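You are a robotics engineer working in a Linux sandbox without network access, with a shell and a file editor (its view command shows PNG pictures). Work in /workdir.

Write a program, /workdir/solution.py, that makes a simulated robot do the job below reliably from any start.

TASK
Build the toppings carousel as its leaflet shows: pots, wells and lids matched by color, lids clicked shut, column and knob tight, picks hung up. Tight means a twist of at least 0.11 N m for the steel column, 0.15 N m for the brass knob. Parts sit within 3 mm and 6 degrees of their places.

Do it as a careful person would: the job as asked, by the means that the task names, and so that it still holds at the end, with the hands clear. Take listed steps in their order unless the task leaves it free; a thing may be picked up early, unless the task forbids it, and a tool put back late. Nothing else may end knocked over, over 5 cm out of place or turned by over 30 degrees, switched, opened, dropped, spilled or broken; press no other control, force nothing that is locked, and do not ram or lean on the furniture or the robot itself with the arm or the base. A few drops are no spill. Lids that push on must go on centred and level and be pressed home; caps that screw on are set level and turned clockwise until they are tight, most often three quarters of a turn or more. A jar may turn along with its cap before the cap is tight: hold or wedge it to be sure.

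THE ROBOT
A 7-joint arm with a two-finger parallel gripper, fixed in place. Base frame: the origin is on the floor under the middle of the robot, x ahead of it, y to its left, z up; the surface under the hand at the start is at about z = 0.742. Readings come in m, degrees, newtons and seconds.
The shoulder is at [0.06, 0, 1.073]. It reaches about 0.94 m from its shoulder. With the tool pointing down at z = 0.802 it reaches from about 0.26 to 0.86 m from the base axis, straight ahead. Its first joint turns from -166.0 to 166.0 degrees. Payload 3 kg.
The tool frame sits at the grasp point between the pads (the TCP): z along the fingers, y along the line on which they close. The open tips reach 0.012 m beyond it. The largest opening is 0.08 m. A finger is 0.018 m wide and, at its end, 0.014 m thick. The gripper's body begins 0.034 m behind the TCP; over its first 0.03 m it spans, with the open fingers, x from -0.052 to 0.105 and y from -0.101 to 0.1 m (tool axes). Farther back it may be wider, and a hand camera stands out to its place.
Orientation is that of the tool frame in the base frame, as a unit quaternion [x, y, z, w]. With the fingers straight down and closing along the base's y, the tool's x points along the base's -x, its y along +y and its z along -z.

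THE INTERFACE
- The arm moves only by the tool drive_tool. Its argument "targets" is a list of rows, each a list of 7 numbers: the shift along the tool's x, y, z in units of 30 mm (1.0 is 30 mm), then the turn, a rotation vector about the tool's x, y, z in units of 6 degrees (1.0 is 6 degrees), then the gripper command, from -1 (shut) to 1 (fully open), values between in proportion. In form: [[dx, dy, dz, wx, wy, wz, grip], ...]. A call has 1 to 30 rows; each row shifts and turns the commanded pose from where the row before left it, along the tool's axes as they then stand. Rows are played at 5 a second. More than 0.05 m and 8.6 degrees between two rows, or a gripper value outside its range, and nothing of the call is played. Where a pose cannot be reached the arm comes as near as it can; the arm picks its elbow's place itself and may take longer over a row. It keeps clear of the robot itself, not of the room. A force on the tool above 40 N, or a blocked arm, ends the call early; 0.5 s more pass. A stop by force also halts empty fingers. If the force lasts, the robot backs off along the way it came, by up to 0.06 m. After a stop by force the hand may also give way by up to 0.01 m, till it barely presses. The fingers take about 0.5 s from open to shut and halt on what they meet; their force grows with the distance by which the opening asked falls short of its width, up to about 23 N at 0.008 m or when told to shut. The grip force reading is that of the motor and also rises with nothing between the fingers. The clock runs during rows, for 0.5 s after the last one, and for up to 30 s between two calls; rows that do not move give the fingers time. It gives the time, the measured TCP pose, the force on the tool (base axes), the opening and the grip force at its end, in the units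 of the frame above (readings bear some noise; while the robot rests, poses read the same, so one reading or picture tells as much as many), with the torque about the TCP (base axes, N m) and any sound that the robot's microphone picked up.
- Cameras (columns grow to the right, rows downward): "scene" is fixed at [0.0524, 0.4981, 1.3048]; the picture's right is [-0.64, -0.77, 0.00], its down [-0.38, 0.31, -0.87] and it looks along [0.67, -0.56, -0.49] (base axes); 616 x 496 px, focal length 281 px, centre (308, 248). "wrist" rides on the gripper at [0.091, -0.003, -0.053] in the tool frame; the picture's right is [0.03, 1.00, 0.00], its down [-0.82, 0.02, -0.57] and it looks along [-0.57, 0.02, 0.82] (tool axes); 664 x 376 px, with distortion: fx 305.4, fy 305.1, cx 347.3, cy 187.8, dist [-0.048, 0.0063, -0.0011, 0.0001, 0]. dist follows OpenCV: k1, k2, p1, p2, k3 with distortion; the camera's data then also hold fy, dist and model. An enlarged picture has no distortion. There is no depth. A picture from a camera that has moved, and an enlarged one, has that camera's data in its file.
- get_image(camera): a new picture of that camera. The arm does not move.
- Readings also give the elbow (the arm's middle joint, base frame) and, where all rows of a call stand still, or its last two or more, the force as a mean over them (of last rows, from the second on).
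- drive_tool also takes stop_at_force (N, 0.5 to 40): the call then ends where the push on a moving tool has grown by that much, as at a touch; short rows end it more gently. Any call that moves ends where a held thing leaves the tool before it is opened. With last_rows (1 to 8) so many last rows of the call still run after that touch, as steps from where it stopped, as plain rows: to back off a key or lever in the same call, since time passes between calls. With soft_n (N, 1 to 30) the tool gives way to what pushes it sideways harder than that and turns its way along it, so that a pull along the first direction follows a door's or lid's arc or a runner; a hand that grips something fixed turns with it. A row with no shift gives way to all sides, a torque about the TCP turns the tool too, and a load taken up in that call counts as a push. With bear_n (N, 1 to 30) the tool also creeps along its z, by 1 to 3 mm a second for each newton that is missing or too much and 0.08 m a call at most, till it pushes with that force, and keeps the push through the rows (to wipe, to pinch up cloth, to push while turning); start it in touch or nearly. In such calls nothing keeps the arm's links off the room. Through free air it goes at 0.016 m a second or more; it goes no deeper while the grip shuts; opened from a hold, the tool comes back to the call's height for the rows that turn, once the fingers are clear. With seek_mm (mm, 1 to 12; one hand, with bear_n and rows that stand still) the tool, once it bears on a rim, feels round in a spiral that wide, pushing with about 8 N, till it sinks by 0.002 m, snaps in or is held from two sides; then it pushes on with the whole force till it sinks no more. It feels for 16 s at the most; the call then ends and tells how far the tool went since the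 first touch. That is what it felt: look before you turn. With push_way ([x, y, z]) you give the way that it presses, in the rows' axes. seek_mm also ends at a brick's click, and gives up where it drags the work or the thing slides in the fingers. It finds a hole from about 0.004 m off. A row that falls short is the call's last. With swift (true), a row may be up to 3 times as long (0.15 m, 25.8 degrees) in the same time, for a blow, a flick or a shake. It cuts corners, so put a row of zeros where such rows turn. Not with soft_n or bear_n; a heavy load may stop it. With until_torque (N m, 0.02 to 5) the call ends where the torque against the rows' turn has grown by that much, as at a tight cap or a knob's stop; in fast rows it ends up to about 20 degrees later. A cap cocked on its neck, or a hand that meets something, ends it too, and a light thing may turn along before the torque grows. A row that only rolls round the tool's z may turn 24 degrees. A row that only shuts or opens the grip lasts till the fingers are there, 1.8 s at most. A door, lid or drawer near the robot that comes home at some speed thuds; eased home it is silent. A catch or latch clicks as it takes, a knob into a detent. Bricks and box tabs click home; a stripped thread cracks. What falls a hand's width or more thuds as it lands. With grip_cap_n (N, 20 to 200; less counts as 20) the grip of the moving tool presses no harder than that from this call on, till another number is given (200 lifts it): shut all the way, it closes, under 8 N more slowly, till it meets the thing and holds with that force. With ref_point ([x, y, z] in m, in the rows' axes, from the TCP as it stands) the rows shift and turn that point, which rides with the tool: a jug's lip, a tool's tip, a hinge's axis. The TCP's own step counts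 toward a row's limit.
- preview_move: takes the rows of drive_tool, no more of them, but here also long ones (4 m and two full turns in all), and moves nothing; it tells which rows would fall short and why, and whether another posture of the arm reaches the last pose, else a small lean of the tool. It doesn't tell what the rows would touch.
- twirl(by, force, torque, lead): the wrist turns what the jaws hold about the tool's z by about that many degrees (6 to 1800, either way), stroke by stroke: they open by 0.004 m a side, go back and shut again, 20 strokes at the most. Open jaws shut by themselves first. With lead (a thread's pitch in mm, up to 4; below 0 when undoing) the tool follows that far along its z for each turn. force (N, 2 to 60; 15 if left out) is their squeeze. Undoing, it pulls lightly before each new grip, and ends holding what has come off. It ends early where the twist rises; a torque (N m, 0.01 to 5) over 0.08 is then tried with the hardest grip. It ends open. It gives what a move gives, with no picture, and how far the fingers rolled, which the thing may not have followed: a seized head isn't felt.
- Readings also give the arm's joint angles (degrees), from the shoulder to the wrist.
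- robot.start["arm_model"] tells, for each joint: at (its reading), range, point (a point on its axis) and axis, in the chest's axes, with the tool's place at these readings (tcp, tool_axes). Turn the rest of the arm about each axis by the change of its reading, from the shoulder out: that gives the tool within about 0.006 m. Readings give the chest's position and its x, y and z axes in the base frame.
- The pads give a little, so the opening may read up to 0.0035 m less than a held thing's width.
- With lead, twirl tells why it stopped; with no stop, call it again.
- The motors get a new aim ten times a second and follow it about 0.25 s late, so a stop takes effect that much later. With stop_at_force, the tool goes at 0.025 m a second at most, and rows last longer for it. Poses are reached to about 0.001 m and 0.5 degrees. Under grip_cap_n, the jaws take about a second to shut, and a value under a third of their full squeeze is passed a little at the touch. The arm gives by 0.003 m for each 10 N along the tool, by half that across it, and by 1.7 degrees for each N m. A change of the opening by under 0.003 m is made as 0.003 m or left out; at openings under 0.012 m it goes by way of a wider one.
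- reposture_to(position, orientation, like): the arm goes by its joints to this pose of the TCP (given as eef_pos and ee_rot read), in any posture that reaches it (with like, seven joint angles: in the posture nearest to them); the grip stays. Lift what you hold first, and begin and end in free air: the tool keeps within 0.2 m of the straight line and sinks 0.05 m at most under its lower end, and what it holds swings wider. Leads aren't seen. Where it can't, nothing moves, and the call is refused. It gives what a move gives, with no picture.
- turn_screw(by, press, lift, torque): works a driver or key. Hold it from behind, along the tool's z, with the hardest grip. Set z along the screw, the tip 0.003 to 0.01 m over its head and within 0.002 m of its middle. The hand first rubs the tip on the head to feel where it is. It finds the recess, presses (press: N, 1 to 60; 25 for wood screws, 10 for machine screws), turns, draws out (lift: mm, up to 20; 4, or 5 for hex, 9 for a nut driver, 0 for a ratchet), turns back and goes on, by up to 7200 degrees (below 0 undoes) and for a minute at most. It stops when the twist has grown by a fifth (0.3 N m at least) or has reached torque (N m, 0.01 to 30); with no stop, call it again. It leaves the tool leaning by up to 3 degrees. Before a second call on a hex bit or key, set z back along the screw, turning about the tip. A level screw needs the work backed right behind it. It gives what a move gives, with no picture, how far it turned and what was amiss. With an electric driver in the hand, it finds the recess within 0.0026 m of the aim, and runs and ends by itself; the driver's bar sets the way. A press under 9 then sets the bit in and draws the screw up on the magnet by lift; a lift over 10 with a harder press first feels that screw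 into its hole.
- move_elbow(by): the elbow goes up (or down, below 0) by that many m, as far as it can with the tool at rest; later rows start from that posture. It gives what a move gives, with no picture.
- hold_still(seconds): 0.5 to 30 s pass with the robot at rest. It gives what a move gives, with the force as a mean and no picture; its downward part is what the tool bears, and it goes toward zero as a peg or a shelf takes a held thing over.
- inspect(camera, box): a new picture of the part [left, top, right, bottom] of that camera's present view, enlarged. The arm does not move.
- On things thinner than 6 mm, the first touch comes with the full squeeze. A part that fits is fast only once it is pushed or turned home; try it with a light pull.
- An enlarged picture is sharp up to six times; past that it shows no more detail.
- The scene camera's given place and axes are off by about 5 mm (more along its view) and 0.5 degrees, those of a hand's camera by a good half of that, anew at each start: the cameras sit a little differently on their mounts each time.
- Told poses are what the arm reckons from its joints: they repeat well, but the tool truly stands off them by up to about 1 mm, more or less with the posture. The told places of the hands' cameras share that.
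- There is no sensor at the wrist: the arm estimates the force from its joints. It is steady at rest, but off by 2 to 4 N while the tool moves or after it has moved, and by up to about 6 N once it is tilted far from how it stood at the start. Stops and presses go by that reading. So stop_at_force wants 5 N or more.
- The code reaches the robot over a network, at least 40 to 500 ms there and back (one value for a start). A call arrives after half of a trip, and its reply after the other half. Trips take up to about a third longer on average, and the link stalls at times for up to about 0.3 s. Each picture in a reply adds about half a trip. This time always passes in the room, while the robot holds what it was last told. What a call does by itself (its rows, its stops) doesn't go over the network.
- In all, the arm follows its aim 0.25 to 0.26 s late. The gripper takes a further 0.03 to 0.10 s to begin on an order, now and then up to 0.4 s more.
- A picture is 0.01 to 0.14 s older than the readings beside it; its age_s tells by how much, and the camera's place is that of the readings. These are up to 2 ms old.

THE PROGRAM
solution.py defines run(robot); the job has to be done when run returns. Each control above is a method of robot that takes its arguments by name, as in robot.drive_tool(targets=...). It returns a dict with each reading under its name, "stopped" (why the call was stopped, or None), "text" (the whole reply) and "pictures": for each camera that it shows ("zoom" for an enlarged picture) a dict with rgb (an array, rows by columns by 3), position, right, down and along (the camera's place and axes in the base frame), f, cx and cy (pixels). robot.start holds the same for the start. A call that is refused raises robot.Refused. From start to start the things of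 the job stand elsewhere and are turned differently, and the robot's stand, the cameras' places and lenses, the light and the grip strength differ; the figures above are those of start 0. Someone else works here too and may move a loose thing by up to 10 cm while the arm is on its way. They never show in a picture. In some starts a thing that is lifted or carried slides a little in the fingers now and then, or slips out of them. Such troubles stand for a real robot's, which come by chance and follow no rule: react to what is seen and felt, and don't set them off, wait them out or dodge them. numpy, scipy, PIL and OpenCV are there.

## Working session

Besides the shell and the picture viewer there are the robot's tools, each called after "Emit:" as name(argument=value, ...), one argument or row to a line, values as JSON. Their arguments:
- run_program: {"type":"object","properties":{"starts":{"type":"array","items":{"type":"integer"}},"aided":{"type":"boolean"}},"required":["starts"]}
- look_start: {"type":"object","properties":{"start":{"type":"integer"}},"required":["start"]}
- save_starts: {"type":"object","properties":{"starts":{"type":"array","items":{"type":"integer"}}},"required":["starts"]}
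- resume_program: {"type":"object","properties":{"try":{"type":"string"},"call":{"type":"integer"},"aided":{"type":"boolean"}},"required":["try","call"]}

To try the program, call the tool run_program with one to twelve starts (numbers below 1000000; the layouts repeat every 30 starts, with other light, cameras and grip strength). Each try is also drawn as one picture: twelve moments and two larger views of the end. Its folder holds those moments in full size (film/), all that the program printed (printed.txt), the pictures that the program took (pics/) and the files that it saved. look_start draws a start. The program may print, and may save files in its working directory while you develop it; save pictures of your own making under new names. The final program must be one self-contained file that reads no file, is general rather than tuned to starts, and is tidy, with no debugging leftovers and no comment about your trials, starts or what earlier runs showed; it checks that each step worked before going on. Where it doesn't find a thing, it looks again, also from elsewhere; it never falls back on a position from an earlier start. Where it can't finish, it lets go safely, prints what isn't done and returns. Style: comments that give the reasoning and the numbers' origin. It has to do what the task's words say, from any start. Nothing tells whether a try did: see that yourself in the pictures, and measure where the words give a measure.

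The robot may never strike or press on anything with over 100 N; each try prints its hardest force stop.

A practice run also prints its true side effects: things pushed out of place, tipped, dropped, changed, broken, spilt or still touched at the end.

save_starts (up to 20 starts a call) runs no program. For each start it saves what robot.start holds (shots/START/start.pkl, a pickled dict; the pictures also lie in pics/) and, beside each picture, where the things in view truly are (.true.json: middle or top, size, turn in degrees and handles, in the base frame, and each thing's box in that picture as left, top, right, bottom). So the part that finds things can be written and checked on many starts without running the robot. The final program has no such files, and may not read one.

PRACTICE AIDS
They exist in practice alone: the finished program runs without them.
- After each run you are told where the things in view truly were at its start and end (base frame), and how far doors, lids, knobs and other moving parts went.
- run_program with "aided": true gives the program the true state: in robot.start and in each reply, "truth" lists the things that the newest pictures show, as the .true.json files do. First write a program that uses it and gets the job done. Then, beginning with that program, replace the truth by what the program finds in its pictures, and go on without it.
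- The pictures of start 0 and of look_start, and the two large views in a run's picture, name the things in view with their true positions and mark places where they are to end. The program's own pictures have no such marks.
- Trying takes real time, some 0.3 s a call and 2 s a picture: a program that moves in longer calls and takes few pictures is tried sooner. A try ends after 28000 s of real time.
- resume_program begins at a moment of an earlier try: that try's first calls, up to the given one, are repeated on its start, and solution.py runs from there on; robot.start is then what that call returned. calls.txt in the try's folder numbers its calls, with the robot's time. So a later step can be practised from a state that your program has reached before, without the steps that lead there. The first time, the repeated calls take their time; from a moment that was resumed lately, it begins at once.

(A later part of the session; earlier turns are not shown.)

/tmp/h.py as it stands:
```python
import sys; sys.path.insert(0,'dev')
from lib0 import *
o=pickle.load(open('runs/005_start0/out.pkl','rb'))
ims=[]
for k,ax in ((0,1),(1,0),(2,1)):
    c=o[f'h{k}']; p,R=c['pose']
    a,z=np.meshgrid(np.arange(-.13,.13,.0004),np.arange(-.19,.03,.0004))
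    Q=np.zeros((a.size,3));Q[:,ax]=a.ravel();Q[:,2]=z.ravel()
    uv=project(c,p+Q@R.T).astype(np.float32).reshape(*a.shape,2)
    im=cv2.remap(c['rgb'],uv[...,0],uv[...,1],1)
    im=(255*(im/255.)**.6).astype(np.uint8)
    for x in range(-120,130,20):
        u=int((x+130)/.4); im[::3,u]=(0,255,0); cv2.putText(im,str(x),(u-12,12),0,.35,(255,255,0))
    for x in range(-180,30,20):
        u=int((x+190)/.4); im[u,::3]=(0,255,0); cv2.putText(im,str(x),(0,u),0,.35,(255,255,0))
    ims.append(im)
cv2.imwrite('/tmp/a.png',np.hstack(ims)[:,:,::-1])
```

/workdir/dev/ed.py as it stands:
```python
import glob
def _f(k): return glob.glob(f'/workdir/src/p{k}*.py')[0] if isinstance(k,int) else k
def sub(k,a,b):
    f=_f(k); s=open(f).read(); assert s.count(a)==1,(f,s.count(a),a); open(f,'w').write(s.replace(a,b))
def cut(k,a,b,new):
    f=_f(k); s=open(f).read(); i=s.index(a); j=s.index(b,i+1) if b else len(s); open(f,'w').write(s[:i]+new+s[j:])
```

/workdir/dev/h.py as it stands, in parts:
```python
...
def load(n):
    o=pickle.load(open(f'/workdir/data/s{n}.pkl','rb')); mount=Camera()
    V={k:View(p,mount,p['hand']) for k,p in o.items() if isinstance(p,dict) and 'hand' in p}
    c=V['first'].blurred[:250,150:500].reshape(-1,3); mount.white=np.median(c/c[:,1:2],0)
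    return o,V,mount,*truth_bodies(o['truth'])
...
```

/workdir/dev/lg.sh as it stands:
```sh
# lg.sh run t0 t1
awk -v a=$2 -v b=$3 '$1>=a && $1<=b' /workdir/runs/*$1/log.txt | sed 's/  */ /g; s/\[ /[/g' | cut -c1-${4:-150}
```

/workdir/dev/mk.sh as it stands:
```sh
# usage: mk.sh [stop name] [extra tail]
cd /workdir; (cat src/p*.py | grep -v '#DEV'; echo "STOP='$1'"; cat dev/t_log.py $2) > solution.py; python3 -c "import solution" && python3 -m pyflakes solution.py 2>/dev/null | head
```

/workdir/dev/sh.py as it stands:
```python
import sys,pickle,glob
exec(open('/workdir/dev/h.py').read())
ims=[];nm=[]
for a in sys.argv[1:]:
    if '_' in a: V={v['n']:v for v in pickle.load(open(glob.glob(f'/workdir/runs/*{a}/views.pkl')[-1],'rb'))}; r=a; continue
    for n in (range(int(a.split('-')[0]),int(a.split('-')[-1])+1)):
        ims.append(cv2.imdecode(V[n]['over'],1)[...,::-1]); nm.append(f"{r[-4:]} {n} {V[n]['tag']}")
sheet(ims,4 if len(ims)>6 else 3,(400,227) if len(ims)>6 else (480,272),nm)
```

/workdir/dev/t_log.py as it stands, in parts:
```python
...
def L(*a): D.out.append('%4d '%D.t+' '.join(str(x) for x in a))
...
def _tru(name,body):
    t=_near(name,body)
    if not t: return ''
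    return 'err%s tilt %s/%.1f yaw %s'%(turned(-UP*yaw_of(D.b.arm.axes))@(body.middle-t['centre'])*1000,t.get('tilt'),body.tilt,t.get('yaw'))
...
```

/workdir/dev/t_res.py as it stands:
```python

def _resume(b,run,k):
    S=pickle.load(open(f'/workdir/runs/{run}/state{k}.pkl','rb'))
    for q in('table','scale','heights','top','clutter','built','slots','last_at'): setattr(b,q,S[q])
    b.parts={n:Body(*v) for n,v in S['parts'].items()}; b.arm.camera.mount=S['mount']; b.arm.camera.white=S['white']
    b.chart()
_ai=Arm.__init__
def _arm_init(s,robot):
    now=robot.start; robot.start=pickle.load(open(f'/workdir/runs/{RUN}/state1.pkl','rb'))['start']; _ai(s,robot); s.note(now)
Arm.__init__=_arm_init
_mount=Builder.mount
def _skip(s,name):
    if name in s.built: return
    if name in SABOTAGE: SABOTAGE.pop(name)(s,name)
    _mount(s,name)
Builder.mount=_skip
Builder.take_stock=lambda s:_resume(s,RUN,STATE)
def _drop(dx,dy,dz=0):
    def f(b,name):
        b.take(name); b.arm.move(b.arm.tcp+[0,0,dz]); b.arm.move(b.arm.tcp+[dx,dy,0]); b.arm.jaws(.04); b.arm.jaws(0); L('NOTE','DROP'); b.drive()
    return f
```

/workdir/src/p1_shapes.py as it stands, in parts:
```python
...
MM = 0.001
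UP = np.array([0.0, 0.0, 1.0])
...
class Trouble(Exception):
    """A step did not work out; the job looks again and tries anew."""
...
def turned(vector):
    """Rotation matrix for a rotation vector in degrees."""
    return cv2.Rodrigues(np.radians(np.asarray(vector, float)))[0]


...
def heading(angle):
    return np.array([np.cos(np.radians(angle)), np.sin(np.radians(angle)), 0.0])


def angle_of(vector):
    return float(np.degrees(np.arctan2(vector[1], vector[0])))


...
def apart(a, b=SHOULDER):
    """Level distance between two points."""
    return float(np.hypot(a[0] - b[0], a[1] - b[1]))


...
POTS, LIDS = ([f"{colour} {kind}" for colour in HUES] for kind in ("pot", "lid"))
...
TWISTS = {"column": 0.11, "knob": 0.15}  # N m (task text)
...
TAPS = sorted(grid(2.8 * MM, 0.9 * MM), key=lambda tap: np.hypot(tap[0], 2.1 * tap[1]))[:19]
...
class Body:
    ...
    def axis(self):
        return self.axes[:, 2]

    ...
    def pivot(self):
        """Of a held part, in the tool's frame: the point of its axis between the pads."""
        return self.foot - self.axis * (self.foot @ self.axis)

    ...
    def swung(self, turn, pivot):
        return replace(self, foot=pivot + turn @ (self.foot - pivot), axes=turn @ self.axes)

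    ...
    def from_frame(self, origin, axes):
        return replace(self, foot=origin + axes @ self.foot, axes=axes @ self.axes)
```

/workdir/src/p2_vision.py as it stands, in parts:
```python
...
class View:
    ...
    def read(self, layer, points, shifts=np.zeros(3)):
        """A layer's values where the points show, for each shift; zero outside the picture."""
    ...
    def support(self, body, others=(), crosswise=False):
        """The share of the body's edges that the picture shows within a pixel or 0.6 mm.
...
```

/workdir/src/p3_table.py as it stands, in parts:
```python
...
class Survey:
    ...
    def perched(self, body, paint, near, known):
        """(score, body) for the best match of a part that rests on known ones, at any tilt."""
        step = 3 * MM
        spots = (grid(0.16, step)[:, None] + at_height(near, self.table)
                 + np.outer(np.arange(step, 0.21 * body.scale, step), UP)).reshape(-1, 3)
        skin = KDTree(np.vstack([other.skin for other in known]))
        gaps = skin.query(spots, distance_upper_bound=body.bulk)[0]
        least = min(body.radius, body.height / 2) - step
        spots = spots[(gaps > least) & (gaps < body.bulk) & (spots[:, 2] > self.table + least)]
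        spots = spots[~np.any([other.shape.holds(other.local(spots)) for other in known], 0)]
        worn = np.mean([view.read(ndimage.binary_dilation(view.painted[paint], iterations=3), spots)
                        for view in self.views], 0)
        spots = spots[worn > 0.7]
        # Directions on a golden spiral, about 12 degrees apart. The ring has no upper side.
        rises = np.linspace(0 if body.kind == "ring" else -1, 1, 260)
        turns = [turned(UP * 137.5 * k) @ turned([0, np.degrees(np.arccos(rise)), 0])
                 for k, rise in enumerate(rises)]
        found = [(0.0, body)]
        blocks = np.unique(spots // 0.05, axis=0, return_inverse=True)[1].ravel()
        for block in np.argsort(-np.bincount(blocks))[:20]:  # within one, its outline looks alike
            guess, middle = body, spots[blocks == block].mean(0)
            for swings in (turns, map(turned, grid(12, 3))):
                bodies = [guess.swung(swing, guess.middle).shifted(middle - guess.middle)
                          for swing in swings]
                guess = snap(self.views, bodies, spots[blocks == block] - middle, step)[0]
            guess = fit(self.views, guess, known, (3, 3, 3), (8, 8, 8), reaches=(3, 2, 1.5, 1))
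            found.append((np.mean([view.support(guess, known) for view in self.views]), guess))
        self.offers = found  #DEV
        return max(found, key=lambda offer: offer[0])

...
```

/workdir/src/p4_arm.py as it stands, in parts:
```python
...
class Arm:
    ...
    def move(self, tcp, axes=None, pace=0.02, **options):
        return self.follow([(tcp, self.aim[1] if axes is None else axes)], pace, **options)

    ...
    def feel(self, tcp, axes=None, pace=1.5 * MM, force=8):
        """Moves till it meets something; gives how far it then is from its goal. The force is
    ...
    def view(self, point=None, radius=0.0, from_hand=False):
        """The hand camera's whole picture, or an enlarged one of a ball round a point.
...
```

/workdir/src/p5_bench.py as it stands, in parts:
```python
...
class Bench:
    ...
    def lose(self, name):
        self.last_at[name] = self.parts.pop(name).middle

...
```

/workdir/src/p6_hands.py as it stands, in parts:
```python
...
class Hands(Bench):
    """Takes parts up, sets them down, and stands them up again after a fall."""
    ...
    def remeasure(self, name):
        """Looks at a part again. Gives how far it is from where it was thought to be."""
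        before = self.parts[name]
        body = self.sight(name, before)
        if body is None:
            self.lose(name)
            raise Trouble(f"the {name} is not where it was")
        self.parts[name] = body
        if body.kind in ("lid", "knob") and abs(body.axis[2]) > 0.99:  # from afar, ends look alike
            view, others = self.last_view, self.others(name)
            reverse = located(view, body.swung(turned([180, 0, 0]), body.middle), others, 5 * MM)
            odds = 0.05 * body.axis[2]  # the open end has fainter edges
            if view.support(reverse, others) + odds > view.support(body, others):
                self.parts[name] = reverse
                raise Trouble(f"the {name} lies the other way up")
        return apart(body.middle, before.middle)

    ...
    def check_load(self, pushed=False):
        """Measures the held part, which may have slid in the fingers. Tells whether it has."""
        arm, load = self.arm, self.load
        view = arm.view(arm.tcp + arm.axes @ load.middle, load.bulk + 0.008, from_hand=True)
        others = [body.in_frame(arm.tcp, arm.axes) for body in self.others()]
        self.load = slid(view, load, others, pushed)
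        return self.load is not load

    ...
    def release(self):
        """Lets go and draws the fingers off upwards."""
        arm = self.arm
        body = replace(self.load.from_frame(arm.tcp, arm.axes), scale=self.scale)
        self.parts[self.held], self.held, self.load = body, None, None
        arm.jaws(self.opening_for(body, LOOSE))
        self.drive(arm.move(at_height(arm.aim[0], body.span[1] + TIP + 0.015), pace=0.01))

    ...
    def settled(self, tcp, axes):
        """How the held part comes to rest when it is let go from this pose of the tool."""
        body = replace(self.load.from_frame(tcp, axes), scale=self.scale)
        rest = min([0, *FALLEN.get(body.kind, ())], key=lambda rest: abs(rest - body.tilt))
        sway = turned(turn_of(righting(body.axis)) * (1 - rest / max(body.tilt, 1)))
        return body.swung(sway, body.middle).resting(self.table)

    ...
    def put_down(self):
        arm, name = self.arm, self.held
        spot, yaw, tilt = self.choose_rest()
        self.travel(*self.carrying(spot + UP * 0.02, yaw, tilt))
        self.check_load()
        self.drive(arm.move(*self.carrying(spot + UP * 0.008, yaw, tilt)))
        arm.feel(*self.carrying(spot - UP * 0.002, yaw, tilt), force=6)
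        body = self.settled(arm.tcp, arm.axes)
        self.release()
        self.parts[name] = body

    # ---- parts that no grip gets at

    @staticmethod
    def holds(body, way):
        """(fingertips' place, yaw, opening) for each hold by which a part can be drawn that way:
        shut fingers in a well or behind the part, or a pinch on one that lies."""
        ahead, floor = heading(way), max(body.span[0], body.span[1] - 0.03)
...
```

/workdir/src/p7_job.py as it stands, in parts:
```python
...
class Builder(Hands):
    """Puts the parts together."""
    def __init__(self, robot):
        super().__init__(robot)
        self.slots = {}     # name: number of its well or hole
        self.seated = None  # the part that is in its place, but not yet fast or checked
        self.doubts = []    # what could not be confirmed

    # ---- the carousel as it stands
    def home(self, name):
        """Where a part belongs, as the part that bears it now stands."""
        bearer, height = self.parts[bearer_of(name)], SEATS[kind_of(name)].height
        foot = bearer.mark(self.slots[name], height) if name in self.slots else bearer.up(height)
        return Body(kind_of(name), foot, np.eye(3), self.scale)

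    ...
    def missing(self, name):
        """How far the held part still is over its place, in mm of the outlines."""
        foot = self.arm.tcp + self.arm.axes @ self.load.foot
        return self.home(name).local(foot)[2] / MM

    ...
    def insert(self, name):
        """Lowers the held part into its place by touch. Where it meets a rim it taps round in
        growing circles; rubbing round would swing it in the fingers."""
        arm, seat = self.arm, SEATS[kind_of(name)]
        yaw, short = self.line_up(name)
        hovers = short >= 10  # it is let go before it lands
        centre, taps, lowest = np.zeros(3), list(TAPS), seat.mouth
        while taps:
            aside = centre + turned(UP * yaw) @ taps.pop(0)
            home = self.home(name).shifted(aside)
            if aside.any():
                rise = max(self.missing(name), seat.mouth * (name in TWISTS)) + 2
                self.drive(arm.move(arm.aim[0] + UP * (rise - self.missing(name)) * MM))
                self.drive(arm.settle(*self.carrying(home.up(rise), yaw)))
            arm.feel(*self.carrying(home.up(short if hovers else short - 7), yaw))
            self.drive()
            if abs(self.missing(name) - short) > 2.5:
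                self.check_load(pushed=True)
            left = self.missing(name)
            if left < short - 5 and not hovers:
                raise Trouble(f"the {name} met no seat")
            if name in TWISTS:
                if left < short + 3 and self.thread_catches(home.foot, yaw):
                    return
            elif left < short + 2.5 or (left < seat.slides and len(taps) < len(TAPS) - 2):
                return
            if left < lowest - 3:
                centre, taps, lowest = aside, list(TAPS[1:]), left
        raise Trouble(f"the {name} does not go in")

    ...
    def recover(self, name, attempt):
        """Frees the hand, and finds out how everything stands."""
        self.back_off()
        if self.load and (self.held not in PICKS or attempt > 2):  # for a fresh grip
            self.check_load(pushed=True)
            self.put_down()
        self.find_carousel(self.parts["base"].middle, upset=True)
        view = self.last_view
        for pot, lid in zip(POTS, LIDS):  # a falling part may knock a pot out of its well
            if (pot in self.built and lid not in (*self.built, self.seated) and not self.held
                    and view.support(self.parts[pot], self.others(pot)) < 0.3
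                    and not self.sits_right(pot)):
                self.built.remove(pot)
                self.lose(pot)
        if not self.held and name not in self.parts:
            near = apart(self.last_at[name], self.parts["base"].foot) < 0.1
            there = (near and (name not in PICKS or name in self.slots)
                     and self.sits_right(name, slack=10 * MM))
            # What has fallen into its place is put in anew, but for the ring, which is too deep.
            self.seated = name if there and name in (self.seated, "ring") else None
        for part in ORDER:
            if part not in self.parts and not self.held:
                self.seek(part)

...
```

```bash
cd /workdir && mkdir -p old/v5 && cp src/*.py old/v5/ && python3 - <<'E'
exec(open('/workdir/dev/ed.py').read())
sub(1,'''        """Of a held part, in the tool's frame: the point of its axis between the pads."""
        return self.foot - self.axis * (self.foot @ self.axis)''','''        """Of a held part, in the tool's frame: the point of its axis between the pads, which
        bear on it about 5 mm beyond the TCP."""
        return self.foot - self.axis * ((self.foot - UP * 5 * MM) @ self.axis)''')
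sub(7,'''rise = max(self.missing(name), seat.mouth * (name in TWISTS)) + 2''','''rise = max(self.missing(name), 0 if seat.slides else seat.mouth) + 2''')
sub(7,'''            if abs(self.missing(name) - short) > 2.5:
                self.check_load(pushed=True)
            left = self.missing(name)
''','''            if not -2.5 < self.missing(name) - short < (0.5 if name in LIDS else 2.5):
                self.check_load(pushed=True)
            left, body = self.missing(name), self.load.from_frame(arm.tcp, arm.axes)
''')
sub(7,'''            elif left < short + 2.5 or''','''            elif name in LIDS and body.tilt > 5:  # cocked: its high side rests on the pot's rim
                centre, taps = aside - heading(angle_of(body.axis)) * 1.5 * MM, TAPS[:len(taps)]
                continue
            elif left < short + 2.5 or''')
sub(7,'''            self.seated = None
            raise Trouble(f"the {name} did not click")''','''            self.seated = None
            self.lose(name)
            raise Trouble(f"the {name} did not click")''')
sub(7,'''            if (pot in self.built and lid not in (*self.built, self.seated) and not self.held
                    and view.support''','''            if (pot in self.built and lid in self.parts and not self.held
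                    and apart(self.parts[lid].foot, self.parts[pot].foot) > 0.04
                    and view.support''')
sub(6,'''            if view.support(reverse, others) + odds > view.support(body, others):''','''            if view.support(reverse, others) + odds > max(view.support(body, others), 0.6):''')
E
grep -n "grep" dev/t_flip.py | head -2; sed -n 1,40p dev/t_flip.py; grep -n "^45[0-9]\|^46[0-9]" runs/032_start187/calls.txt | cut -c1-100 | head -14; grep -h "other way up" runs/*/log.txt | wc -l; grep -h -B1 "other way up" runs/0{29,30,31}*/log.txt | cut -c1-150 | head -30
```

```text
exec(open('/workdir/dev/h.py').read())
import re,collections
R=collections.defaultdict(list); ims=[];nm=[];keep=[]
for f in sorted(glob.glob('runs/0[2-9]*/log.txt')):
    T={int(m[2]):(int(m[4]),int(m[3])) for m in re.finditer(r'sight (knob|\w+ lid) #(\d+)  sup.* d(\d+) err.*tilt (\d+)/',open(f).read())}
    if not T: continue
    for v in runviews(f.split('/')[1]):
        if v.n in T and T[v.n][1]<200 and abs(v.body.axis[2])>.99 and (T[v.n][0]<5 or T[v.n][0]>175):
            b=v.body
            if b.kind=='lid' and T[v.n][0]<5 and v.n%5: continue
            b=located(v,b,v.others,.012); r=located(v,b.swung(turned([180,0,0]),b.middle),v.others,.005)
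            if abs(b.tilt-T[v.n][0])>90: b,r=r,b
            d=v.support(b,v.others)-v.support(r,v.others); R[b.kind,T[v.n][0]>90].append(d)
            if b.kind=='knob': keep.append((f.split('/')[1],v.n,T[v.n][0]))
            if d<.03: ims+=[draw(v,[b]),draw(v,[r])]; nm+=['%s %d %.2f'%(f[5:-8],v.n,d),'']
for k,v in R.items(): print(k,len(v),np.sort(v)[:12],np.median(v))
sheet(ims[:12],6,(260,260),nm)
450:450 767.6 s drive_tool
451:451 770.0 s drive_tool
452:452 771.9 s drive_tool
453:453 773.7 s drive_tool
454:454 774.5 s drive_tool
455:455 775.8 s drive_tool
456:456 778.8 s drive_tool
457:457 785.6 s drive_tool
458:458 786.4 s drive_tool
459:459 786.6 s inspect
460:460 787.4 s inspect
461:461 795.5 s drive_tool
462:462 795.7 s inspect
463:463 797.1 s drive_tool
3
1084   sight knob #171  sup 0.72 moved [-0.2 -0.2] d136 err[-1.   0.7  0.2] tilt 180/180.0 yaw -118.0
1084 >>> Mishap: the knob lies the other way up.
--
1277   sight knob #204  sup 0.71 moved [-0.4  0.5] d148 err[  1.7   0.6 -18.8] tilt 180/0.0 yaw -47.0
1277 >>> Mishap: the knob lies the other way up.grep: runs/029*/log.txt: No such file or directory
```

```bash
cd /workdir && cat > /tmp/t1.py <<'E'

RUN='032_start187'; STATE=9
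E
cat > /tmp/t2.py <<'E'
def _ts(s):
    _resume(s,RUN,STATE)
    for n in LIDS[:4]: s.parts[n]=s.home(n)
    s.built+=LIDS[:3]
Builder.take_stock=_ts
def _f1(b,n): b.lose(n); raise Trouble('did not click')
SABOTAGE={'yellow lid':_f1}
E
bash dev/mk.sh "yellow lid" "/tmp/t1.py dev/t_res.py /tmp/t2.py"
```

```text
(no output)
```

Emit:
resume_program(
  try="032_start187",
  call=454,
  aided=true,
)

```text
start 187: the program ran to its end; ended at 1259 s after 207 calls; force stops 0; side effects: none; picture: runs/033_start187/film.png
truly, at the start (base frame, m): carousel base middle [0.568, 0.118, 0.773], turned 6.0 degrees; brass ring middle [0.336, -0.003, 0.745], turned 87.0 degrees; bamboo turntable middle [0.696, 0.43, 0.755], turned -53.0 degrees; pick hanger middle [0.413, 0.086, 0.747], turned 175.0 degrees; red topping pot middle [0.465, 0.472, 0.763], turned 144.0 degrees; blue topping pot middle [0.518, 0.443, 0.763], turned 153.0 degrees; green topping pot middle [0.344, 0.312, 0.763], turned -150.0 degrees; yellow topping pot middle [0.562, 0.288, 0.763], turned -72.0 degrees; purple topping pot middle [0.428, 0.286, 0.763], turned -99.0 degrees; fruit pick middle [0.729, 0.002, 0.786], turned -145.0 degrees; fruit pick middle [0.743, -0.039, 0.786], turned -13.0 degrees; fruit pick middle [0.757, -0.08, 0.786], turned -137.0 degrees; steel column middle [0.713, 0.093, 0.793], turned 123.0 degrees; brass knob middle [0.711, 0.252, 0.751], turned 134.0 degrees; red pot lid middle [0.632, -0.078, 0.745], turned 64.0 degrees; blue pot lid middle [0.762, -0.177, 0.745], turned 112.0 degrees
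truly, at the end (base frame, m): bamboo turntable middle [0.568, 0.117, 0.782], turned -74.0 degrees; pick hanger middle [0.413, 0.086, 0.747], turned 175.0 degrees; red topping pot middle [0.513, 0.103, 0.796], turned 111.0 degrees; blue topping pot middle [0.566, 0.061, 0.796], turned -84.0 degrees; green topping pot middle [0.623, 0.098, 0.796], turned -68.0 degrees; yellow topping pot middle [0.603, 0.164, 0.796], turned -45.0 degrees; purple topping pot middle [0.535, 0.167, 0.796], turned 36.0 degrees; steel column middle [0.568, 0.118, 0.852], turned 111.0 degrees; brass knob middle [0.711, 0.252, 0.751], turned 134.0 degrees; red pot lid middle [0.513, 0.103, 0.819], turned 71.0 degrees; blue pot lid middle [0.566, 0.061, 0.819], turned 112.0 degrees; green pot lid middle [0.623, 0.098, 0.819], turned 3.0 degrees; yellow pot lid middle [0.495, 0.524, 0.745], turned 112.0 degrees; purple pot lid middle [0.414, -0.119, 0.745], turned 75.0 degrees; steel post middle [0.471, 0.67, 0.782], turned 74.0 degrees
1259 >>> Not done: yellow lid, purple lid, hanger, knob, first pick, second pick, third pi
```

```bash
cd /workdir && bash dev/lg.sh 033_start187 0 1300 200 | grep -v "grasp\|way \|   j" | head -60
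```

```text
 0 >>> Mishap: did not click.
 0 j [-6.3 24. 22.8 123.1 -15.1 35.8 -164.6] [603.1 165.1 857.9] 
 787 sight turntable #1 sup 0.79 moved [-0.5 -0.8] d253 err[0.1 1.9 0.3] tilt 0/0.0 yaw -74.0
 787 sight turntable #2 sup 0.81 moved [-0.1 0. ] d253 err[0. 2. 0.3] tilt 0/0.0 yaw -74.0
 790 sight turntable #3 sup 0.87 moved [-0.1 -0.1] d268 err[0.1 1.9 0.3] tilt 0/0.0 yaw -74.0
 790 sight yellow lid #4 NONE sup 0.23 moved [0. 0.] d259 
 796 sight turntable #5 sup 0.83 moved [0.6 -0.2] d277 err[1.5 -0.6 0.3] tilt 0/0.0 yaw -74.0
 796 sight yellow lid #6 NONE sup 0.33 moved [0. 0.] d260 
 816 SURVEY yellow lid not found true None #7 #8 #9 #10
 853 sight yellow lid #11 sup 0.65 moved [-0.3 0.3] d172 
 855 sight yellow lid #12 sup 0.64 moved [-0.1 -0.7] d132 
 858 NOTE L-52
 860 take yellow lid #13 sup 0.64 [6.1 -0.3 4.7] ax -135.6 sc 0.994
 860 NOTE put-lid106
 875 load yellow lid #14 sup 0.62 [6.1 -0.3 4.7] ax -135.6 
 878 c33 6 [589.1 347.9 770.7] w43.4 F [0.2 1.2 0.1] touch 
 879 c34 6 [589.2 347.9 770.7] w43.4 F [0.5 0.9 0. ] touch 
 889 c38 reposture_to [563.1 327.1 1089.6] w51.5 F [1.6 -0.9 0.2] 
 894 sight yellow lid #15 NONE sup 0.04 moved [0. 0.] d184 
 894 >>> Mishap: the yellow lid is not where it was.
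 894 j [50.7 45.9 -5.9 89.2 -43.6 76.1 -43.5] [587. 351.3 843.7] 
 903 sight turntable #16 sup 0.81 moved [-0.1 0.3] d253 err[0.5 1.9 0.3] tilt 0/0.0 yaw -74.0
 903 sight turntable #17 sup 0.79 moved [-0. 0.] d253 err[0.5 1.9 0.3] tilt 0/0.0 yaw -74.0
 924 SURVEY yellow lid [588.7 310.7 745.9] tilt 180 true None #18 #19 #20 #21
 932 sight yellow lid #22 sup 0.91 moved [0.1 -1. ] d166 
 934 sight yellow lid #23 sup 0.65 moved [1.2 -0.1] d127 
 938 NOTE L-48
 939 take yellow lid #24 sup 0.91 [3.6 -0. 11. ] ax -132.2 sc 1.025
 939 NOTE put-lid94
 949 load yellow lid #25 sup 0.85 [3.6 -0. 11. ] ax -132.2 
 959 sight yellow lid #26 NONE sup 0.09 moved [0. 0.] d184 
 959 >>> Mishap: the yellow lid is not where it was.
 959 j [55.9 48.7 -12.8 85.3 -34.6 79. -43.6] [583. 351.3 843.4] 
 972 sight turntable #27 sup 0.78 moved [0.2 -0.2] d254 err[0.6 1.7 0.3] tilt 0/0.0 yaw -74.0
 972 sight turntable #28 sup 0.81 moved [0. -0.] d254 err[0.6 1.7 0.3] tilt 0/0.0 yaw -74.0
 993 SURVEY yellow lid [573.1 376.6 745.9] tilt 180 true None #29 #30 #31 #32
1000 sight yellow lid #33 sup 0.97 moved [-0.1 -0.9] d166 
1002 sight yellow lid #34 sup 0.70 moved [1.7 -0.2] d126 
1005 NOTE L-48
1007 take yellow lid #35 sup 0.54 [5.1 -0. 10.9] ax -132.3 sc 1.011
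1007 NOTE put-lid94
1020 load yellow lid #36 sup 0.38 [5.1 -0. 10.9] ax -132.3 
1023 c98 6 [564.7 383. 776.9] w42.0 F [2.4 -0.5 -1.8] touch 
1024 c99 6 [564.6 382.9 776.9] w42.0 F [2.1 -0.2 -2.5] touch 
1031 sight yellow lid #37 NONE sup 0.06 moved [0. 0.] d184 
1031 >>> Mishap: the yellow lid is not where it was.
1031 j [59.3 62.7 -19.8 60.4 -15.8 98.3 -40.4] [565.9 392.2 843.1] 
1042 sight turntable #38 sup 0.81 moved [-0.4 0.1] d254 err[0.2 1.8 0.3] tilt 0/0.0 yaw -74.0
1042 sight turntable #39 sup 0.82 moved [-0. 0.1] d254 err[0.2 1.9 0.3] tilt 0/0.0 yaw -74.0
1063 SURVEY yellow lid [572.6 420. 745.9] tilt 180 true None #40 #41 #42 #43
1070 sight yellow lid #44 sup 0.94 moved [0.2 -1.1] d166 
1075 sight yellow lid #45 sup 0.75 moved [0. 0.1] d127 
1079 NOTE L-48
1080 take yellow lid #46 sup 0.98 [5.1 -0.2 11.1] ax -131.8 sc 1.018
1080 NOTE put-lid94
1094 load yellow lid #47 sup 0.82 [5.1 -0.2 11.1] ax -131.8 
1104 sight yellow lid #48 NONE sup 0.09 moved [0. 0.] d183 
1104 >>> Mishap: the yellow lid is not where it was.
1104 j [66.2 66.6 -27.3 56.6 -12.3 96.4 -47.2] [558.9 431.2 842.7] 
1115 sight turntable #49 sup 0.81 moved [-0. 0.2] d253 err[0.3 2.1 0.3] tilt 0/0.0 yaw -74.0
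```

```bash
cd /workdir && python3 dev/sh.py 033_start187 4 6 7-15 22-26
```

```text
(no output)
```

View /tmp/a.png

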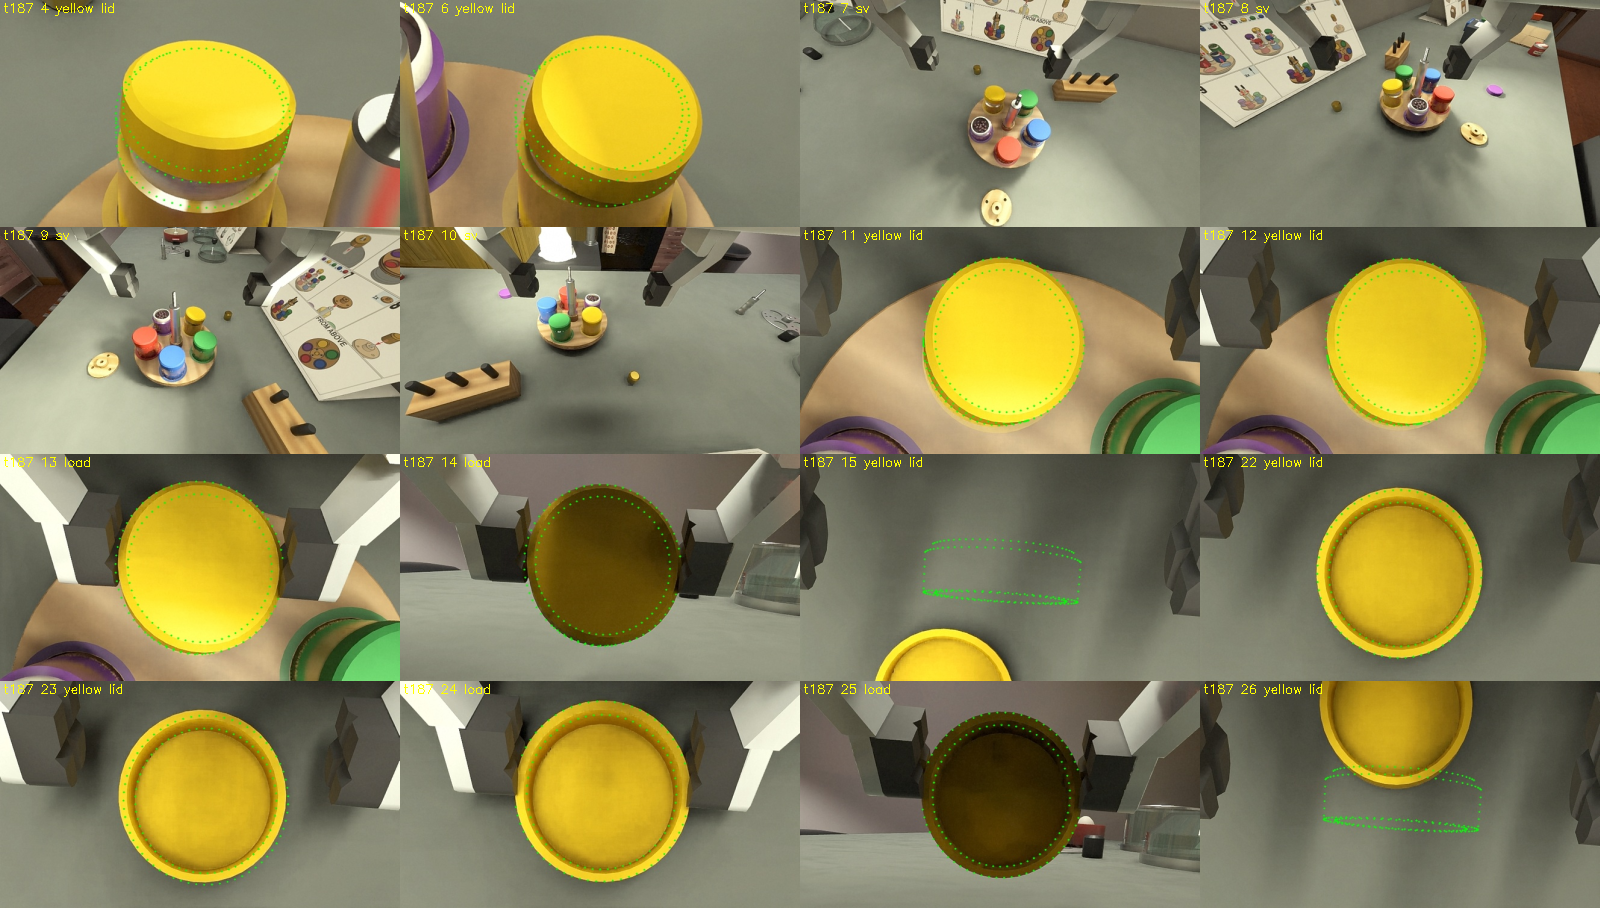

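```bash
cd /workdir && for f in $(grep -l "put-lid[19][0-9]" runs/*/log.txt); do echo $f; grep -A9 "put-lid[19][0-9]" $f | grep "put-lid\|sight .* lid\|load" | cut -c1-130 | head -9; done
```

```text
runs/020_start62/log.txt
 469 NOTE put-lid90
 480   load green lid #52  sup 0.85 [-3.8  0.1  5.2] ax 150.0 
 490   sight green lid #53 NONE sup 0.08 moved [0. 0.] d159 
 612 NOTE put-lid90
 624   load green lid #71  sup 0.88 [-3.2 -0.2  5.3] ax 149.7 
 635   sight green lid #72 NONE sup 0.09 moved [0. 0.] d160 
runs/020_start65/log.txt
 525 NOTE put-lid90
 531   load green lid #60  sup 0.88 [-2.5  0.   5.7] ax 150.0 
 542   sight green lid #61 NONE sup 0.06 moved [0. 0.] d125 
 588 NOTE put-lid90
 596   load green lid #70  sup 0.76 [-2.9  0.2  5.9] ax 149.7 
 608   sight green lid #71 NONE sup 0.08 moved [0. 0.] d149 
 664 NOTE put-lid90
 673   load green lid #80  sup 0.86 [-2.6  0.2  5.4] ax 150.1 
 685   sight green lid #81  sup 0.80 moved [-1.4 -1.7] d124 
runs/026_start125/log.txt
1102 NOTE put-lid98
1115   load yellow lid #152  sup 0.76 [ 5.2 -0.  10.2] ax -132.4 
1128   sight yellow lid #153 NONE sup 0.07 moved [0. 0.] d182 
1182 NOTE put-lid98
1189   load yellow lid #163  sup 0.42 [5.4 0.4 9.7] ax -132.1 
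1201   sight yellow lid #164 NONE sup 0.05 moved [0. 0.] d183 
1253 NOTE put-lid98
1260   load yellow lid #174  sup 0.72 [ 4.6  0.1 10.5] ax -132.0 
1274   sight yellow lid #175 NONE sup 0.06 moved [0. 0.] d184 
runs/033_start187/log.txt
 860 NOTE put-lid106
 875   load yellow lid #14  sup 0.62 [ 6.1 -0.3  4.7] ax -135.6 
 894   sight yellow lid #15 NONE sup 0.04 moved [0. 0.] d184 
 939 NOTE put-lid94
 949   load yellow lid #25  sup 0.85 [ 3.6 -0.  11. ] ax -132.2 
 959   sight yellow lid #26 NONE sup 0.09 moved [0. 0.] d184 
1007 NOTE put-lid94
1020   load yellow lid #36  sup 0.38 [ 5.1 -0.  10.9] ax -132.3 
1031   sight yellow lid #37 NONE sup 0.06 moved [0. 0.] d184 
```

```bash
cd /workdir && python3 - <<'E'
exec(open('/workdir/dev/ed.py').read())
sub(3,'''        # Directions on a golden spiral, about 12 degrees apart. The ring has no upper side.
        rises = np.linspace(0 if body.kind == "ring" else -1, 1, 260)''','''        # Directions on a golden spiral, about 12 degrees apart. Some parts' ends look alike.
        rises = np.linspace(0 if body.kind in ("ring", "lid") else -1, 1, 260)''')
sub(6,'''abs(body.axis[2]) > 0.99:  # from afar''','''abs(body.axis[2]) > 0.9:  # from afar''')
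sub(6,'''body.swung(turned([180, 0, 0]), body.middle), others, 5 * MM)''','''body.swung(turned(180 * body.axes[:, 0]), body.middle),
                              others, 5 * MM)''')
sub(6,'''        body = self.settled(arm.tcp, arm.axes)
        self.release()
        self.parts[name] = body
''','''        body = self.settled(arm.tcp, arm.axes)
        trips = body.kind == "lid" and body.lies  # on its edge, its heavy top would tip it back
        if trips:
            arm.move(arm.aim[0] - UP * 2 * MM)
            arm.feel(arm.aim[0] - heading(angle_of(body.axis)) * 0.02, pace=3 * MM, force=20)
        self.release()
        self.parts[name] = body
        if trips:
            self.lose(name)
''')
E
grep -n "c3[0-9] \|c4[0-9] " runs/033_start187/log.txt | head -3; sed -n 490,500p runs/033_start187/calls.txt
cat > /tmp/t3.py <<'E'
def _f1(b,n): b.lose(n); b.last_at[n]=np.array([.589,.311,.746]); raise Trouble('did not click')
SABOTAGE={'yellow lid':_f1}
_rel=Hands.release
def _r2(s):
    s.robot.get_image(camera='wrist'); L('  REL',_tru(s.held,s.load.from_frame(s.arm.tcp,s.arm.axes))); _rel(s)
Hands.release=_r2
E
bash dev/mk.sh "yellow lid" "/tmp/t1.py dev/t_res.py /tmp/t2.py /tmp/t3.py"
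```

```text
18: 878    c33  6 [589.1 347.9 770.7] w43.4 F [0.2 1.2 0.1] touch  
19: 879    c34  6 [589.2 347.9 770.7] w43.4 F [0.5 0.9 0. ] touch  
22: 889    c38 reposture_to  [ 563.1  327.1 1089.6] w51.5 F [ 1.6 -0.9  0.2]   
490 882.8 s drive_tool
491 886.7 s drive_tool
492 889.5 s reposture_to
493 894.5 s drive_tool
494 894.6 s inspect
495 896.0 s drive_tool
496 899.0 s drive_tool
497 903.8 s drive_tool
498 903.9 s inspect
499 904.7 s inspect
500 906.5 s drive_tool
```

Emit:
resume_program(
  try="033_start187",
  call=494,
  aided=true,
)

```text
start 187: the program ran to its end; ended at 1234 s after 184 calls; force stops 0; side effects: none; picture: runs/034_start187/film.png
truly, at the start (base frame, m): carousel base middle [0.568, 0.118, 0.773], turned 6.0 degrees; brass ring middle [0.336, -0.003, 0.745], turned 87.0 degrees; bamboo turntable middle [0.696, 0.43, 0.755], turned -53.0 degrees; pick hanger middle [0.413, 0.086, 0.747], turned 175.0 degrees; red topping pot middle [0.465, 0.472, 0.763], turned 144.0 degrees; blue topping pot middle [0.518, 0.443, 0.763], turned 153.0 degrees; green topping pot middle [0.344, 0.312, 0.763], turned -150.0 degrees; yellow topping pot middle [0.562, 0.288, 0.763], turned -72.0 degrees; purple topping pot middle [0.428, 0.286, 0.763], turned -99.0 degrees; fruit pick middle [0.729, 0.002, 0.786], turned -145.0 degrees; fruit pick middle [0.743, -0.039, 0.786], turned -13.0 degrees; fruit pick middle [0.757, -0.08, 0.786], turned -137.0 degrees; steel column middle [0.713, 0.093, 0.793], turned 123.0 degrees; brass knob middle [0.711, 0.252, 0.751], turned 134.0 degrees; red pot lid middle [0.632, -0.078, 0.745], turned 64.0 degrees; blue pot lid middle [0.762, -0.177, 0.745], turned 112.0 degrees
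truly, at the end (base frame, m): bamboo turntable middle [0.568, 0.117, 0.782], turned -74.0 degrees; pick hanger middle [0.413, 0.086, 0.747], turned 175.0 degrees; red topping pot middle [0.513, 0.102, 0.796], turned 112.0 degrees; blue topping pot middle [0.567, 0.06, 0.796], turned -83.0 degrees; green topping pot middle [0.623, 0.098, 0.796], turned -67.0 degrees; yellow topping pot middle [0.603, 0.163, 0.796], turned -43.0 degrees; purple topping pot middle [0.534, 0.165, 0.796], turned 37.0 degrees; fruit pick middle [0.729, 0.002, 0.786], turned -145.0 degrees; fruit pick middle [0.743, -0.039, 0.786], turned -13.0 degrees; fruit pick middle [0.757, -0.08, 0.786], turned -137.0 degrees; steel column middle [0.568, 0.118, 0.852], turned 111.0 degrees; brass knob middle [0.711, 0.252, 0.751], turned 134.0 degrees; red pot lid middle [0.513, 0.102, 0.819], turned 72.0 degrees; blue pot lid middle [0.567, 0.06, 0.819], turned 113.0 degrees; green pot lid middle [0.623, 0.098, 0.819], turned 3.0 degrees; yellow pot lid middle [0.603, 0.163, 0.819], turned -12.0 degrees
1232   sight yellow lid #48  sup 0.98 moved [ 0.6 -0.4] d262 err[-1.1 -1.5  1.8] tilt 0/0.
```

```bash
cd /workdir && bash dev/lg.sh 034_start187 0 1300 200 | grep -v "grasp\|way \| j \[\|turntable" | head -50
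```

```text
 0 >>> Mishap: did not click.
 924 SURVEY yellow lid [588.4 310.5 745.9] tilt 180 true ([0.589, 0.309, 0.745], 180) #3 #4 #5 #6
 932 sight yellow lid #7 sup 0.92 moved [0.1 -1. ] d167 err[0.6 0.1 0.9] tilt 180/180.0 yaw -101.0
 937 sight yellow lid #8 sup 0.79 moved [-0. -0.1] d127 err[0.6 0.2 0.9] tilt 180/180.0 yaw -101.0
 940 NOTE L-48
 942 take yellow lid #9 sup 0.83 [4.7 0.3 10.8] ax -132.1 sc 0.980
 942 NOTE put-lid94
 953 load yellow lid #10 sup 0.64 [4.7 0.3 10.8] ax -132.1 err[-0.9 -0.2 1.9] tilt 94/93.9 yaw -159.0
 956 c29 6 [581.2 342.8 774.9] w42.0 F [0.2 -1.7 -0.5] touch 
 957 c30 6 [581. 342.5 774.9] w42.0 F [0.5 -2.5 0.4] touch 
 960 REL err[-2.8 -0.8 0.1] tilt 73/93.9 yaw -175.0
 985 SURVEY yellow lid [569.6 369.5 745.9] tilt 180 true ([0.57, 0.368, 0.745], 180) #11 #12 #13 #14
 993 sight yellow lid #15 sup 0.95 moved [-0.3 -1.4] d167 err[0.6 0.5 0.9] tilt 180/180.0 yaw -122.0
 995 sight yellow lid #16 sup 0.70 moved [2.1 -0.5] d127 err[-1.1 -0.7 0.9] tilt 180/180.0 yaw -122.0
 999 NOTE L-48
1000 take yellow lid #17 sup 0.82 [4.7 0.7 10.7] ax -132.6 sc 0.984
1000 NOTE put-lid94
1014 load yellow lid #18 sup 0.67 [4.7 0.7 10.7] ax -132.6 err[-1.4 -0.1 -1.4] tilt 93/94.0 yaw 175.0
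1020 REL err[-2.5 -0.2 -2.5] tilt 79/93.7 yaw 171.0
1045 SURVEY yellow lid [574.8 405.2 745.9] tilt 180 true ([0.575, 0.403, 0.745], 180) #19 #20 #21 #22
1051 sight yellow lid #23 sup 0.96 moved [-0.1 -1.7] d166 err[0.5 -0.2 0.9] tilt 180/180.0 yaw 154.0
1056 sight yellow lid #24 sup 0.75 moved [0.5 0.6] d127 err[0.4 -1. 0.9] tilt 180/180.0 yaw 154.0
1060 NOTE L-48
1061 take yellow lid #25 sup 0.75 [6. -0. 10.9] ax -131.9 sc 0.989
1061 NOTE put-lid94
1075 load yellow lid #26 sup 0.56 [6. -0. 10.9] ax -131.9 err[-0.6 -0.9 2.5] tilt 94/93.8 yaw 121.0
1078 c87 6 [564.7 408. 776.6] w42.0 F [-0.5 -0.2 -0.5] touch 
1080 c88 6 [564.5 407.7 776.5] w42.0 F [-0.7 0.3 -1. ] touch 
1083 REL err[-2.2 -0.4 0.3] tilt 76/93.9 yaw -105.0
1106 SURVEY yellow lid [574.3 434.7 745.9] tilt 180 true ([0.575, 0.432, 0.745], 180) #27 #28 #29 #30
1113 sight yellow lid #31 sup 0.90 moved [0.4 -1.7] d166 err[0.7 -0.7 0.9] tilt 180/180.0 yaw 56.0
1118 sight yellow lid #32 sup 0.75 moved [1.5 -0.1] d127 err[-0.6 -1.4 0.9] tilt 180/180.0 yaw 56.0
1121 NOTE L-48
1123 take yellow lid #33 sup 0.80 [5.1 0.4 10.8] ax -132.1 sc 0.986
1123 NOTE put-lid94
1133 load yellow lid #34 sup 0.70 [5.1 0.4 10.8] ax -132.1 err[-1. -0.3 -1.2] tilt 94/94.0 yaw 18.0
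1139 REL err[-0.7 -0.8 -3.4] tilt 66/93.8 yaw 19.0
1164 SURVEY yellow lid [575.2 403.4 745.9] tilt 0 true ([0.576, 0.402, 0.745], 0) #35 #36 #37 #38
1169 sight yellow lid #39 sup 0.88 moved [1.3 -0.4] d135 err[-0.5 -1. 0.9] tilt 0/0.0 yaw 4.0
1174 sight yellow lid #40 sup 0.82 moved [-0.5 -0.6] d114 err[-0. -0.4 0.9] tilt 0/0.0 yaw 4.0
1177 NOTE L15
1178 take yellow lid #41 sup 0.93 [0.9 -0.6 15.5] ax -15.2 sc 1.021
1184 sight yellow pot #42 sup 0.92 moved [2. -0.3] d146 err[-2.8 -1. 1.4] tilt 0/0.0 yaw -45.0
1184 load yellow lid #43 sup 0.82 [0.9 -0.6 15.5] ax -15.2 err[0.4 -1.2 0.6] tilt 0/0.3 yaw -10.0
1188 load yellow lid #44 sup 0.74 [0.9 -0.6 15.5] ax -15.2 err[0.6 -0.7 1. ] tilt 0/0.2 yaw -10.0
1190 load yellow lid #45 sup 0.75 [0.9 -0.6 15.5] ax -15.2 err[0.2 -1.2 0.4] tilt 0/0.0 yaw -10.0
1193 c153 8 [610.3 162.4 834.7] w42.6 F [-0.1 -1.4 1.5] touch 
1194 c154 8 [609.1 163.2 832.9] w42.6 F [0.1 -0.8 1.6] touch 
1196 c155 8 [609.5 163.6 831.5] w42.6 F [0.4 -0.1 2.5] touch 
1197 c156 8 [609.2 163.3 831.2] w42.6 F [0.5 -0.7 1.5] touch 
```

```bash
cd /workdir && python3 - <<'E'
exec(open('/workdir/dev/ed.py').read())
cut(6,'''        trips = body.kind == "lid"''','''        self.release()
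        self.parts[name] = body''','''        # A lid on its edge would tip back onto its heavy top. Drawn along the table, it trips.
        trips = body.kind == "lid" and body.lies
        if trips:
            arm.move(arm.aim[0] - UP * 2 * MM)
            arm.feel(arm.aim[0] - heading(angle_of(body.axis)) * 0.03 - UP * 5 * MM, force=20)
''')
E
bash dev/mk.sh "yellow lid" "/tmp/t1.py dev/t_res.py /tmp/t2.py /tmp/t3.py"
```

```text
(no output)
```

Emit:
resume_program(
  try="033_start187",
  call=494,
  aided=true,
)

```text
start 187: the program ran to its end; ended at 1051 s after 92 calls; force stops 0; side effects: none; picture: runs/035_start187/film.png
truly, at the start (base frame, m): carousel base middle [0.568, 0.118, 0.773], turned 6.0 degrees; brass ring middle [0.336, -0.003, 0.745], turned 87.0 degrees; bamboo turntable middle [0.696, 0.43, 0.755], turned -53.0 degrees; pick hanger middle [0.413, 0.086, 0.747], turned 175.0 degrees; red topping pot middle [0.465, 0.472, 0.763], turned 144.0 degrees; blue topping pot middle [0.518, 0.443, 0.763], turned 153.0 degrees; green topping pot middle [0.344, 0.312, 0.763], turned -150.0 degrees; yellow topping pot middle [0.562, 0.288, 0.763], turned -72.0 degrees; purple topping pot middle [0.428, 0.286, 0.763], turned -99.0 degrees; fruit pick middle [0.729, 0.002, 0.786], turned -145.0 degrees; fruit pick middle [0.743, -0.039, 0.786], turned -13.0 degrees; fruit pick middle [0.757, -0.08, 0.786], turned -137.0 degrees; steel column middle [0.713, 0.093, 0.793], turned 123.0 degrees; brass knob middle [0.711, 0.252, 0.751], turned 134.0 degrees; red pot lid middle [0.632, -0.078, 0.745], turned 64.0 degrees; blue pot lid middle [0.762, -0.177, 0.745], turned 112.0 degrees
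truly, at the end (base frame, m): bamboo turntable middle [0.568, 0.117, 0.782], turned -75.0 degrees; pick hanger middle [0.413, 0.086, 0.747], turned 175.0 degrees; red topping pot middle [0.513, 0.103, 0.796], turned 111.0 degrees; blue topping pot middle [0.565, 0.061, 0.796], turned -84.0 degrees; green topping pot middle [0.623, 0.097, 0.796], turned -68.0 degrees; yellow topping pot middle [0.604, 0.164, 0.796], turned -46.0 degrees; purple topping pot middle [0.535, 0.166, 0.796], turned 36.0 degrees; fruit pick middle [0.729, 0.002, 0.786], turned -145.0 degrees; fruit pick middle [0.743, -0.039, 0.786], turned -13.0 degrees; fruit pick middle [0.757, -0.08, 0.786], turned -137.0 degrees; steel column middle [0.568, 0.118, 0.852], turned 111.0 degrees; brass knob middle [0.711, 0.252, 0.751], turned 134.0 degrees; red pot lid middle [0.513, 0.103, 0.819], turned 71.0 degrees; blue pot lid middle [0.565, 0.061, 0.819], turned 112.0 degrees; green pot lid middle [0.623, 0.097, 0.819], turned 2.0 degrees; yellow pot lid middle [0.604, 0.164, 0.819], turned 165.0 degrees
1049   sight yellow lid #24  sup 0.98 moved [1.1 0.4] d259 err[-1.3 -0.7  1.8] tilt 0/0.0
```

```bash
cd /workdir && bash dev/lg.sh 035_start187 0 1300 200 | grep  "REL\|SURV\|NOTE\|DONE\|>>>\| c[0-9]* 20" | head -30
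```

```text
 0 >>> Mishap: did not click.
 924 SURVEY yellow lid [588.4 310.5 745.9] tilt 180 true ([0.589, 0.309, 0.745], 180) #3 #4 #5 #6
 937 NOTE L-48
 939 NOTE put-lid94
 958 REL err[-3.4 -1.1 -4.2] tilt 35/93.9 yaw 164.0
 984 SURVEY yellow lid [590.4 320.9 745.9] tilt 0 true ([0.591, 0.319, 0.745], 0) #11 #12 #13 #14
 997 NOTE L15
1027 REL err[0.3 -0.5 0.1] tilt 1/0.3 yaw 164.0
1049 DONE yellow lid call 92 j [-5 23 22 103 -11 55 -164]
```

```bash
cd /workdir && bash dev/mk.sh "yellow lid" "/tmp/t1.py dev/t_res.py /tmp/t2.py"
```

```text
(no output)
```

Emit:
resume_program(
  try="032_start187",
  call=454,
  aided=true,
)

```text
start 187: the program ran to its end; ended at 897 s after 61 calls; force stops 0; side effects: none; picture: runs/036_start187/film.png
truly, at the start (base frame, m): carousel base middle [0.568, 0.118, 0.773], turned 6.0 degrees; brass ring middle [0.336, -0.003, 0.745], turned 87.0 degrees; bamboo turntable middle [0.696, 0.43, 0.755], turned -53.0 degrees; pick hanger middle [0.413, 0.086, 0.747], turned 175.0 degrees; red topping pot middle [0.465, 0.472, 0.763], turned 144.0 degrees; blue topping pot middle [0.518, 0.443, 0.763], turned 153.0 degrees; green topping pot middle [0.344, 0.312, 0.763], turned -150.0 degrees; yellow topping pot middle [0.562, 0.288, 0.763], turned -72.0 degrees; purple topping pot middle [0.428, 0.286, 0.763], turned -99.0 degrees; fruit pick middle [0.729, 0.002, 0.786], turned -145.0 degrees; fruit pick middle [0.743, -0.039, 0.786], turned -13.0 degrees; fruit pick middle [0.757, -0.08, 0.786], turned -137.0 degrees; steel column middle [0.713, 0.093, 0.793], turned 123.0 degrees; brass knob middle [0.711, 0.252, 0.751], turned 134.0 degrees; red pot lid middle [0.632, -0.078, 0.745], turned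 64.0 degrees; blue pot lid middle [0.762, -0.177, 0.745], turned 112.0 degrees
truly, at the end (base frame, m): bamboo turntable middle [0.568, 0.117, 0.782], turned -75.0 degrees; pick hanger middle [0.413, 0.086, 0.747], turned 175.0 degrees; red topping pot middle [0.512, 0.103, 0.796], turned 111.0 degrees; blue topping pot middle [0.565, 0.061, 0.796], turned -84.0 degrees; green topping pot middle [0.623, 0.097, 0.796], turned -68.0 degrees; yellow topping pot middle [0.604, 0.164, 0.796], turned -45.0 degrees; purple topping pot middle [0.535, 0.166, 0.796], turned 36.0 degrees; fruit pick middle [0.729, 0.002, 0.786], turned -145.0 degrees; fruit pick middle [0.743, -0.039, 0.786], turned -13.0 degrees; fruit pick middle [0.757, -0.08, 0.786], turned -137.0 degrees; steel column middle [0.568, 0.118, 0.852], turned 111.0 degrees; brass knob middle [0.711, 0.252, 0.751], turned 134.0 degrees; red pot lid middle [0.512, 0.103, 0.819], turned 71.0 degrees; blue pot lid middle [0.565, 0.061, 0.819], turned 112.0 degrees; green pot lid middle [0.623, 0.097, 0.819], turned 2.0 degrees; yellow pot lid middle [0.604, 0.164, 0.819], turned 45.0 degrees
 895   sight yellow lid #19  sup 0.98 moved [0.3 0.6] d261 err[-0.6 -1.3  1.8] tilt 0/0.0
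```

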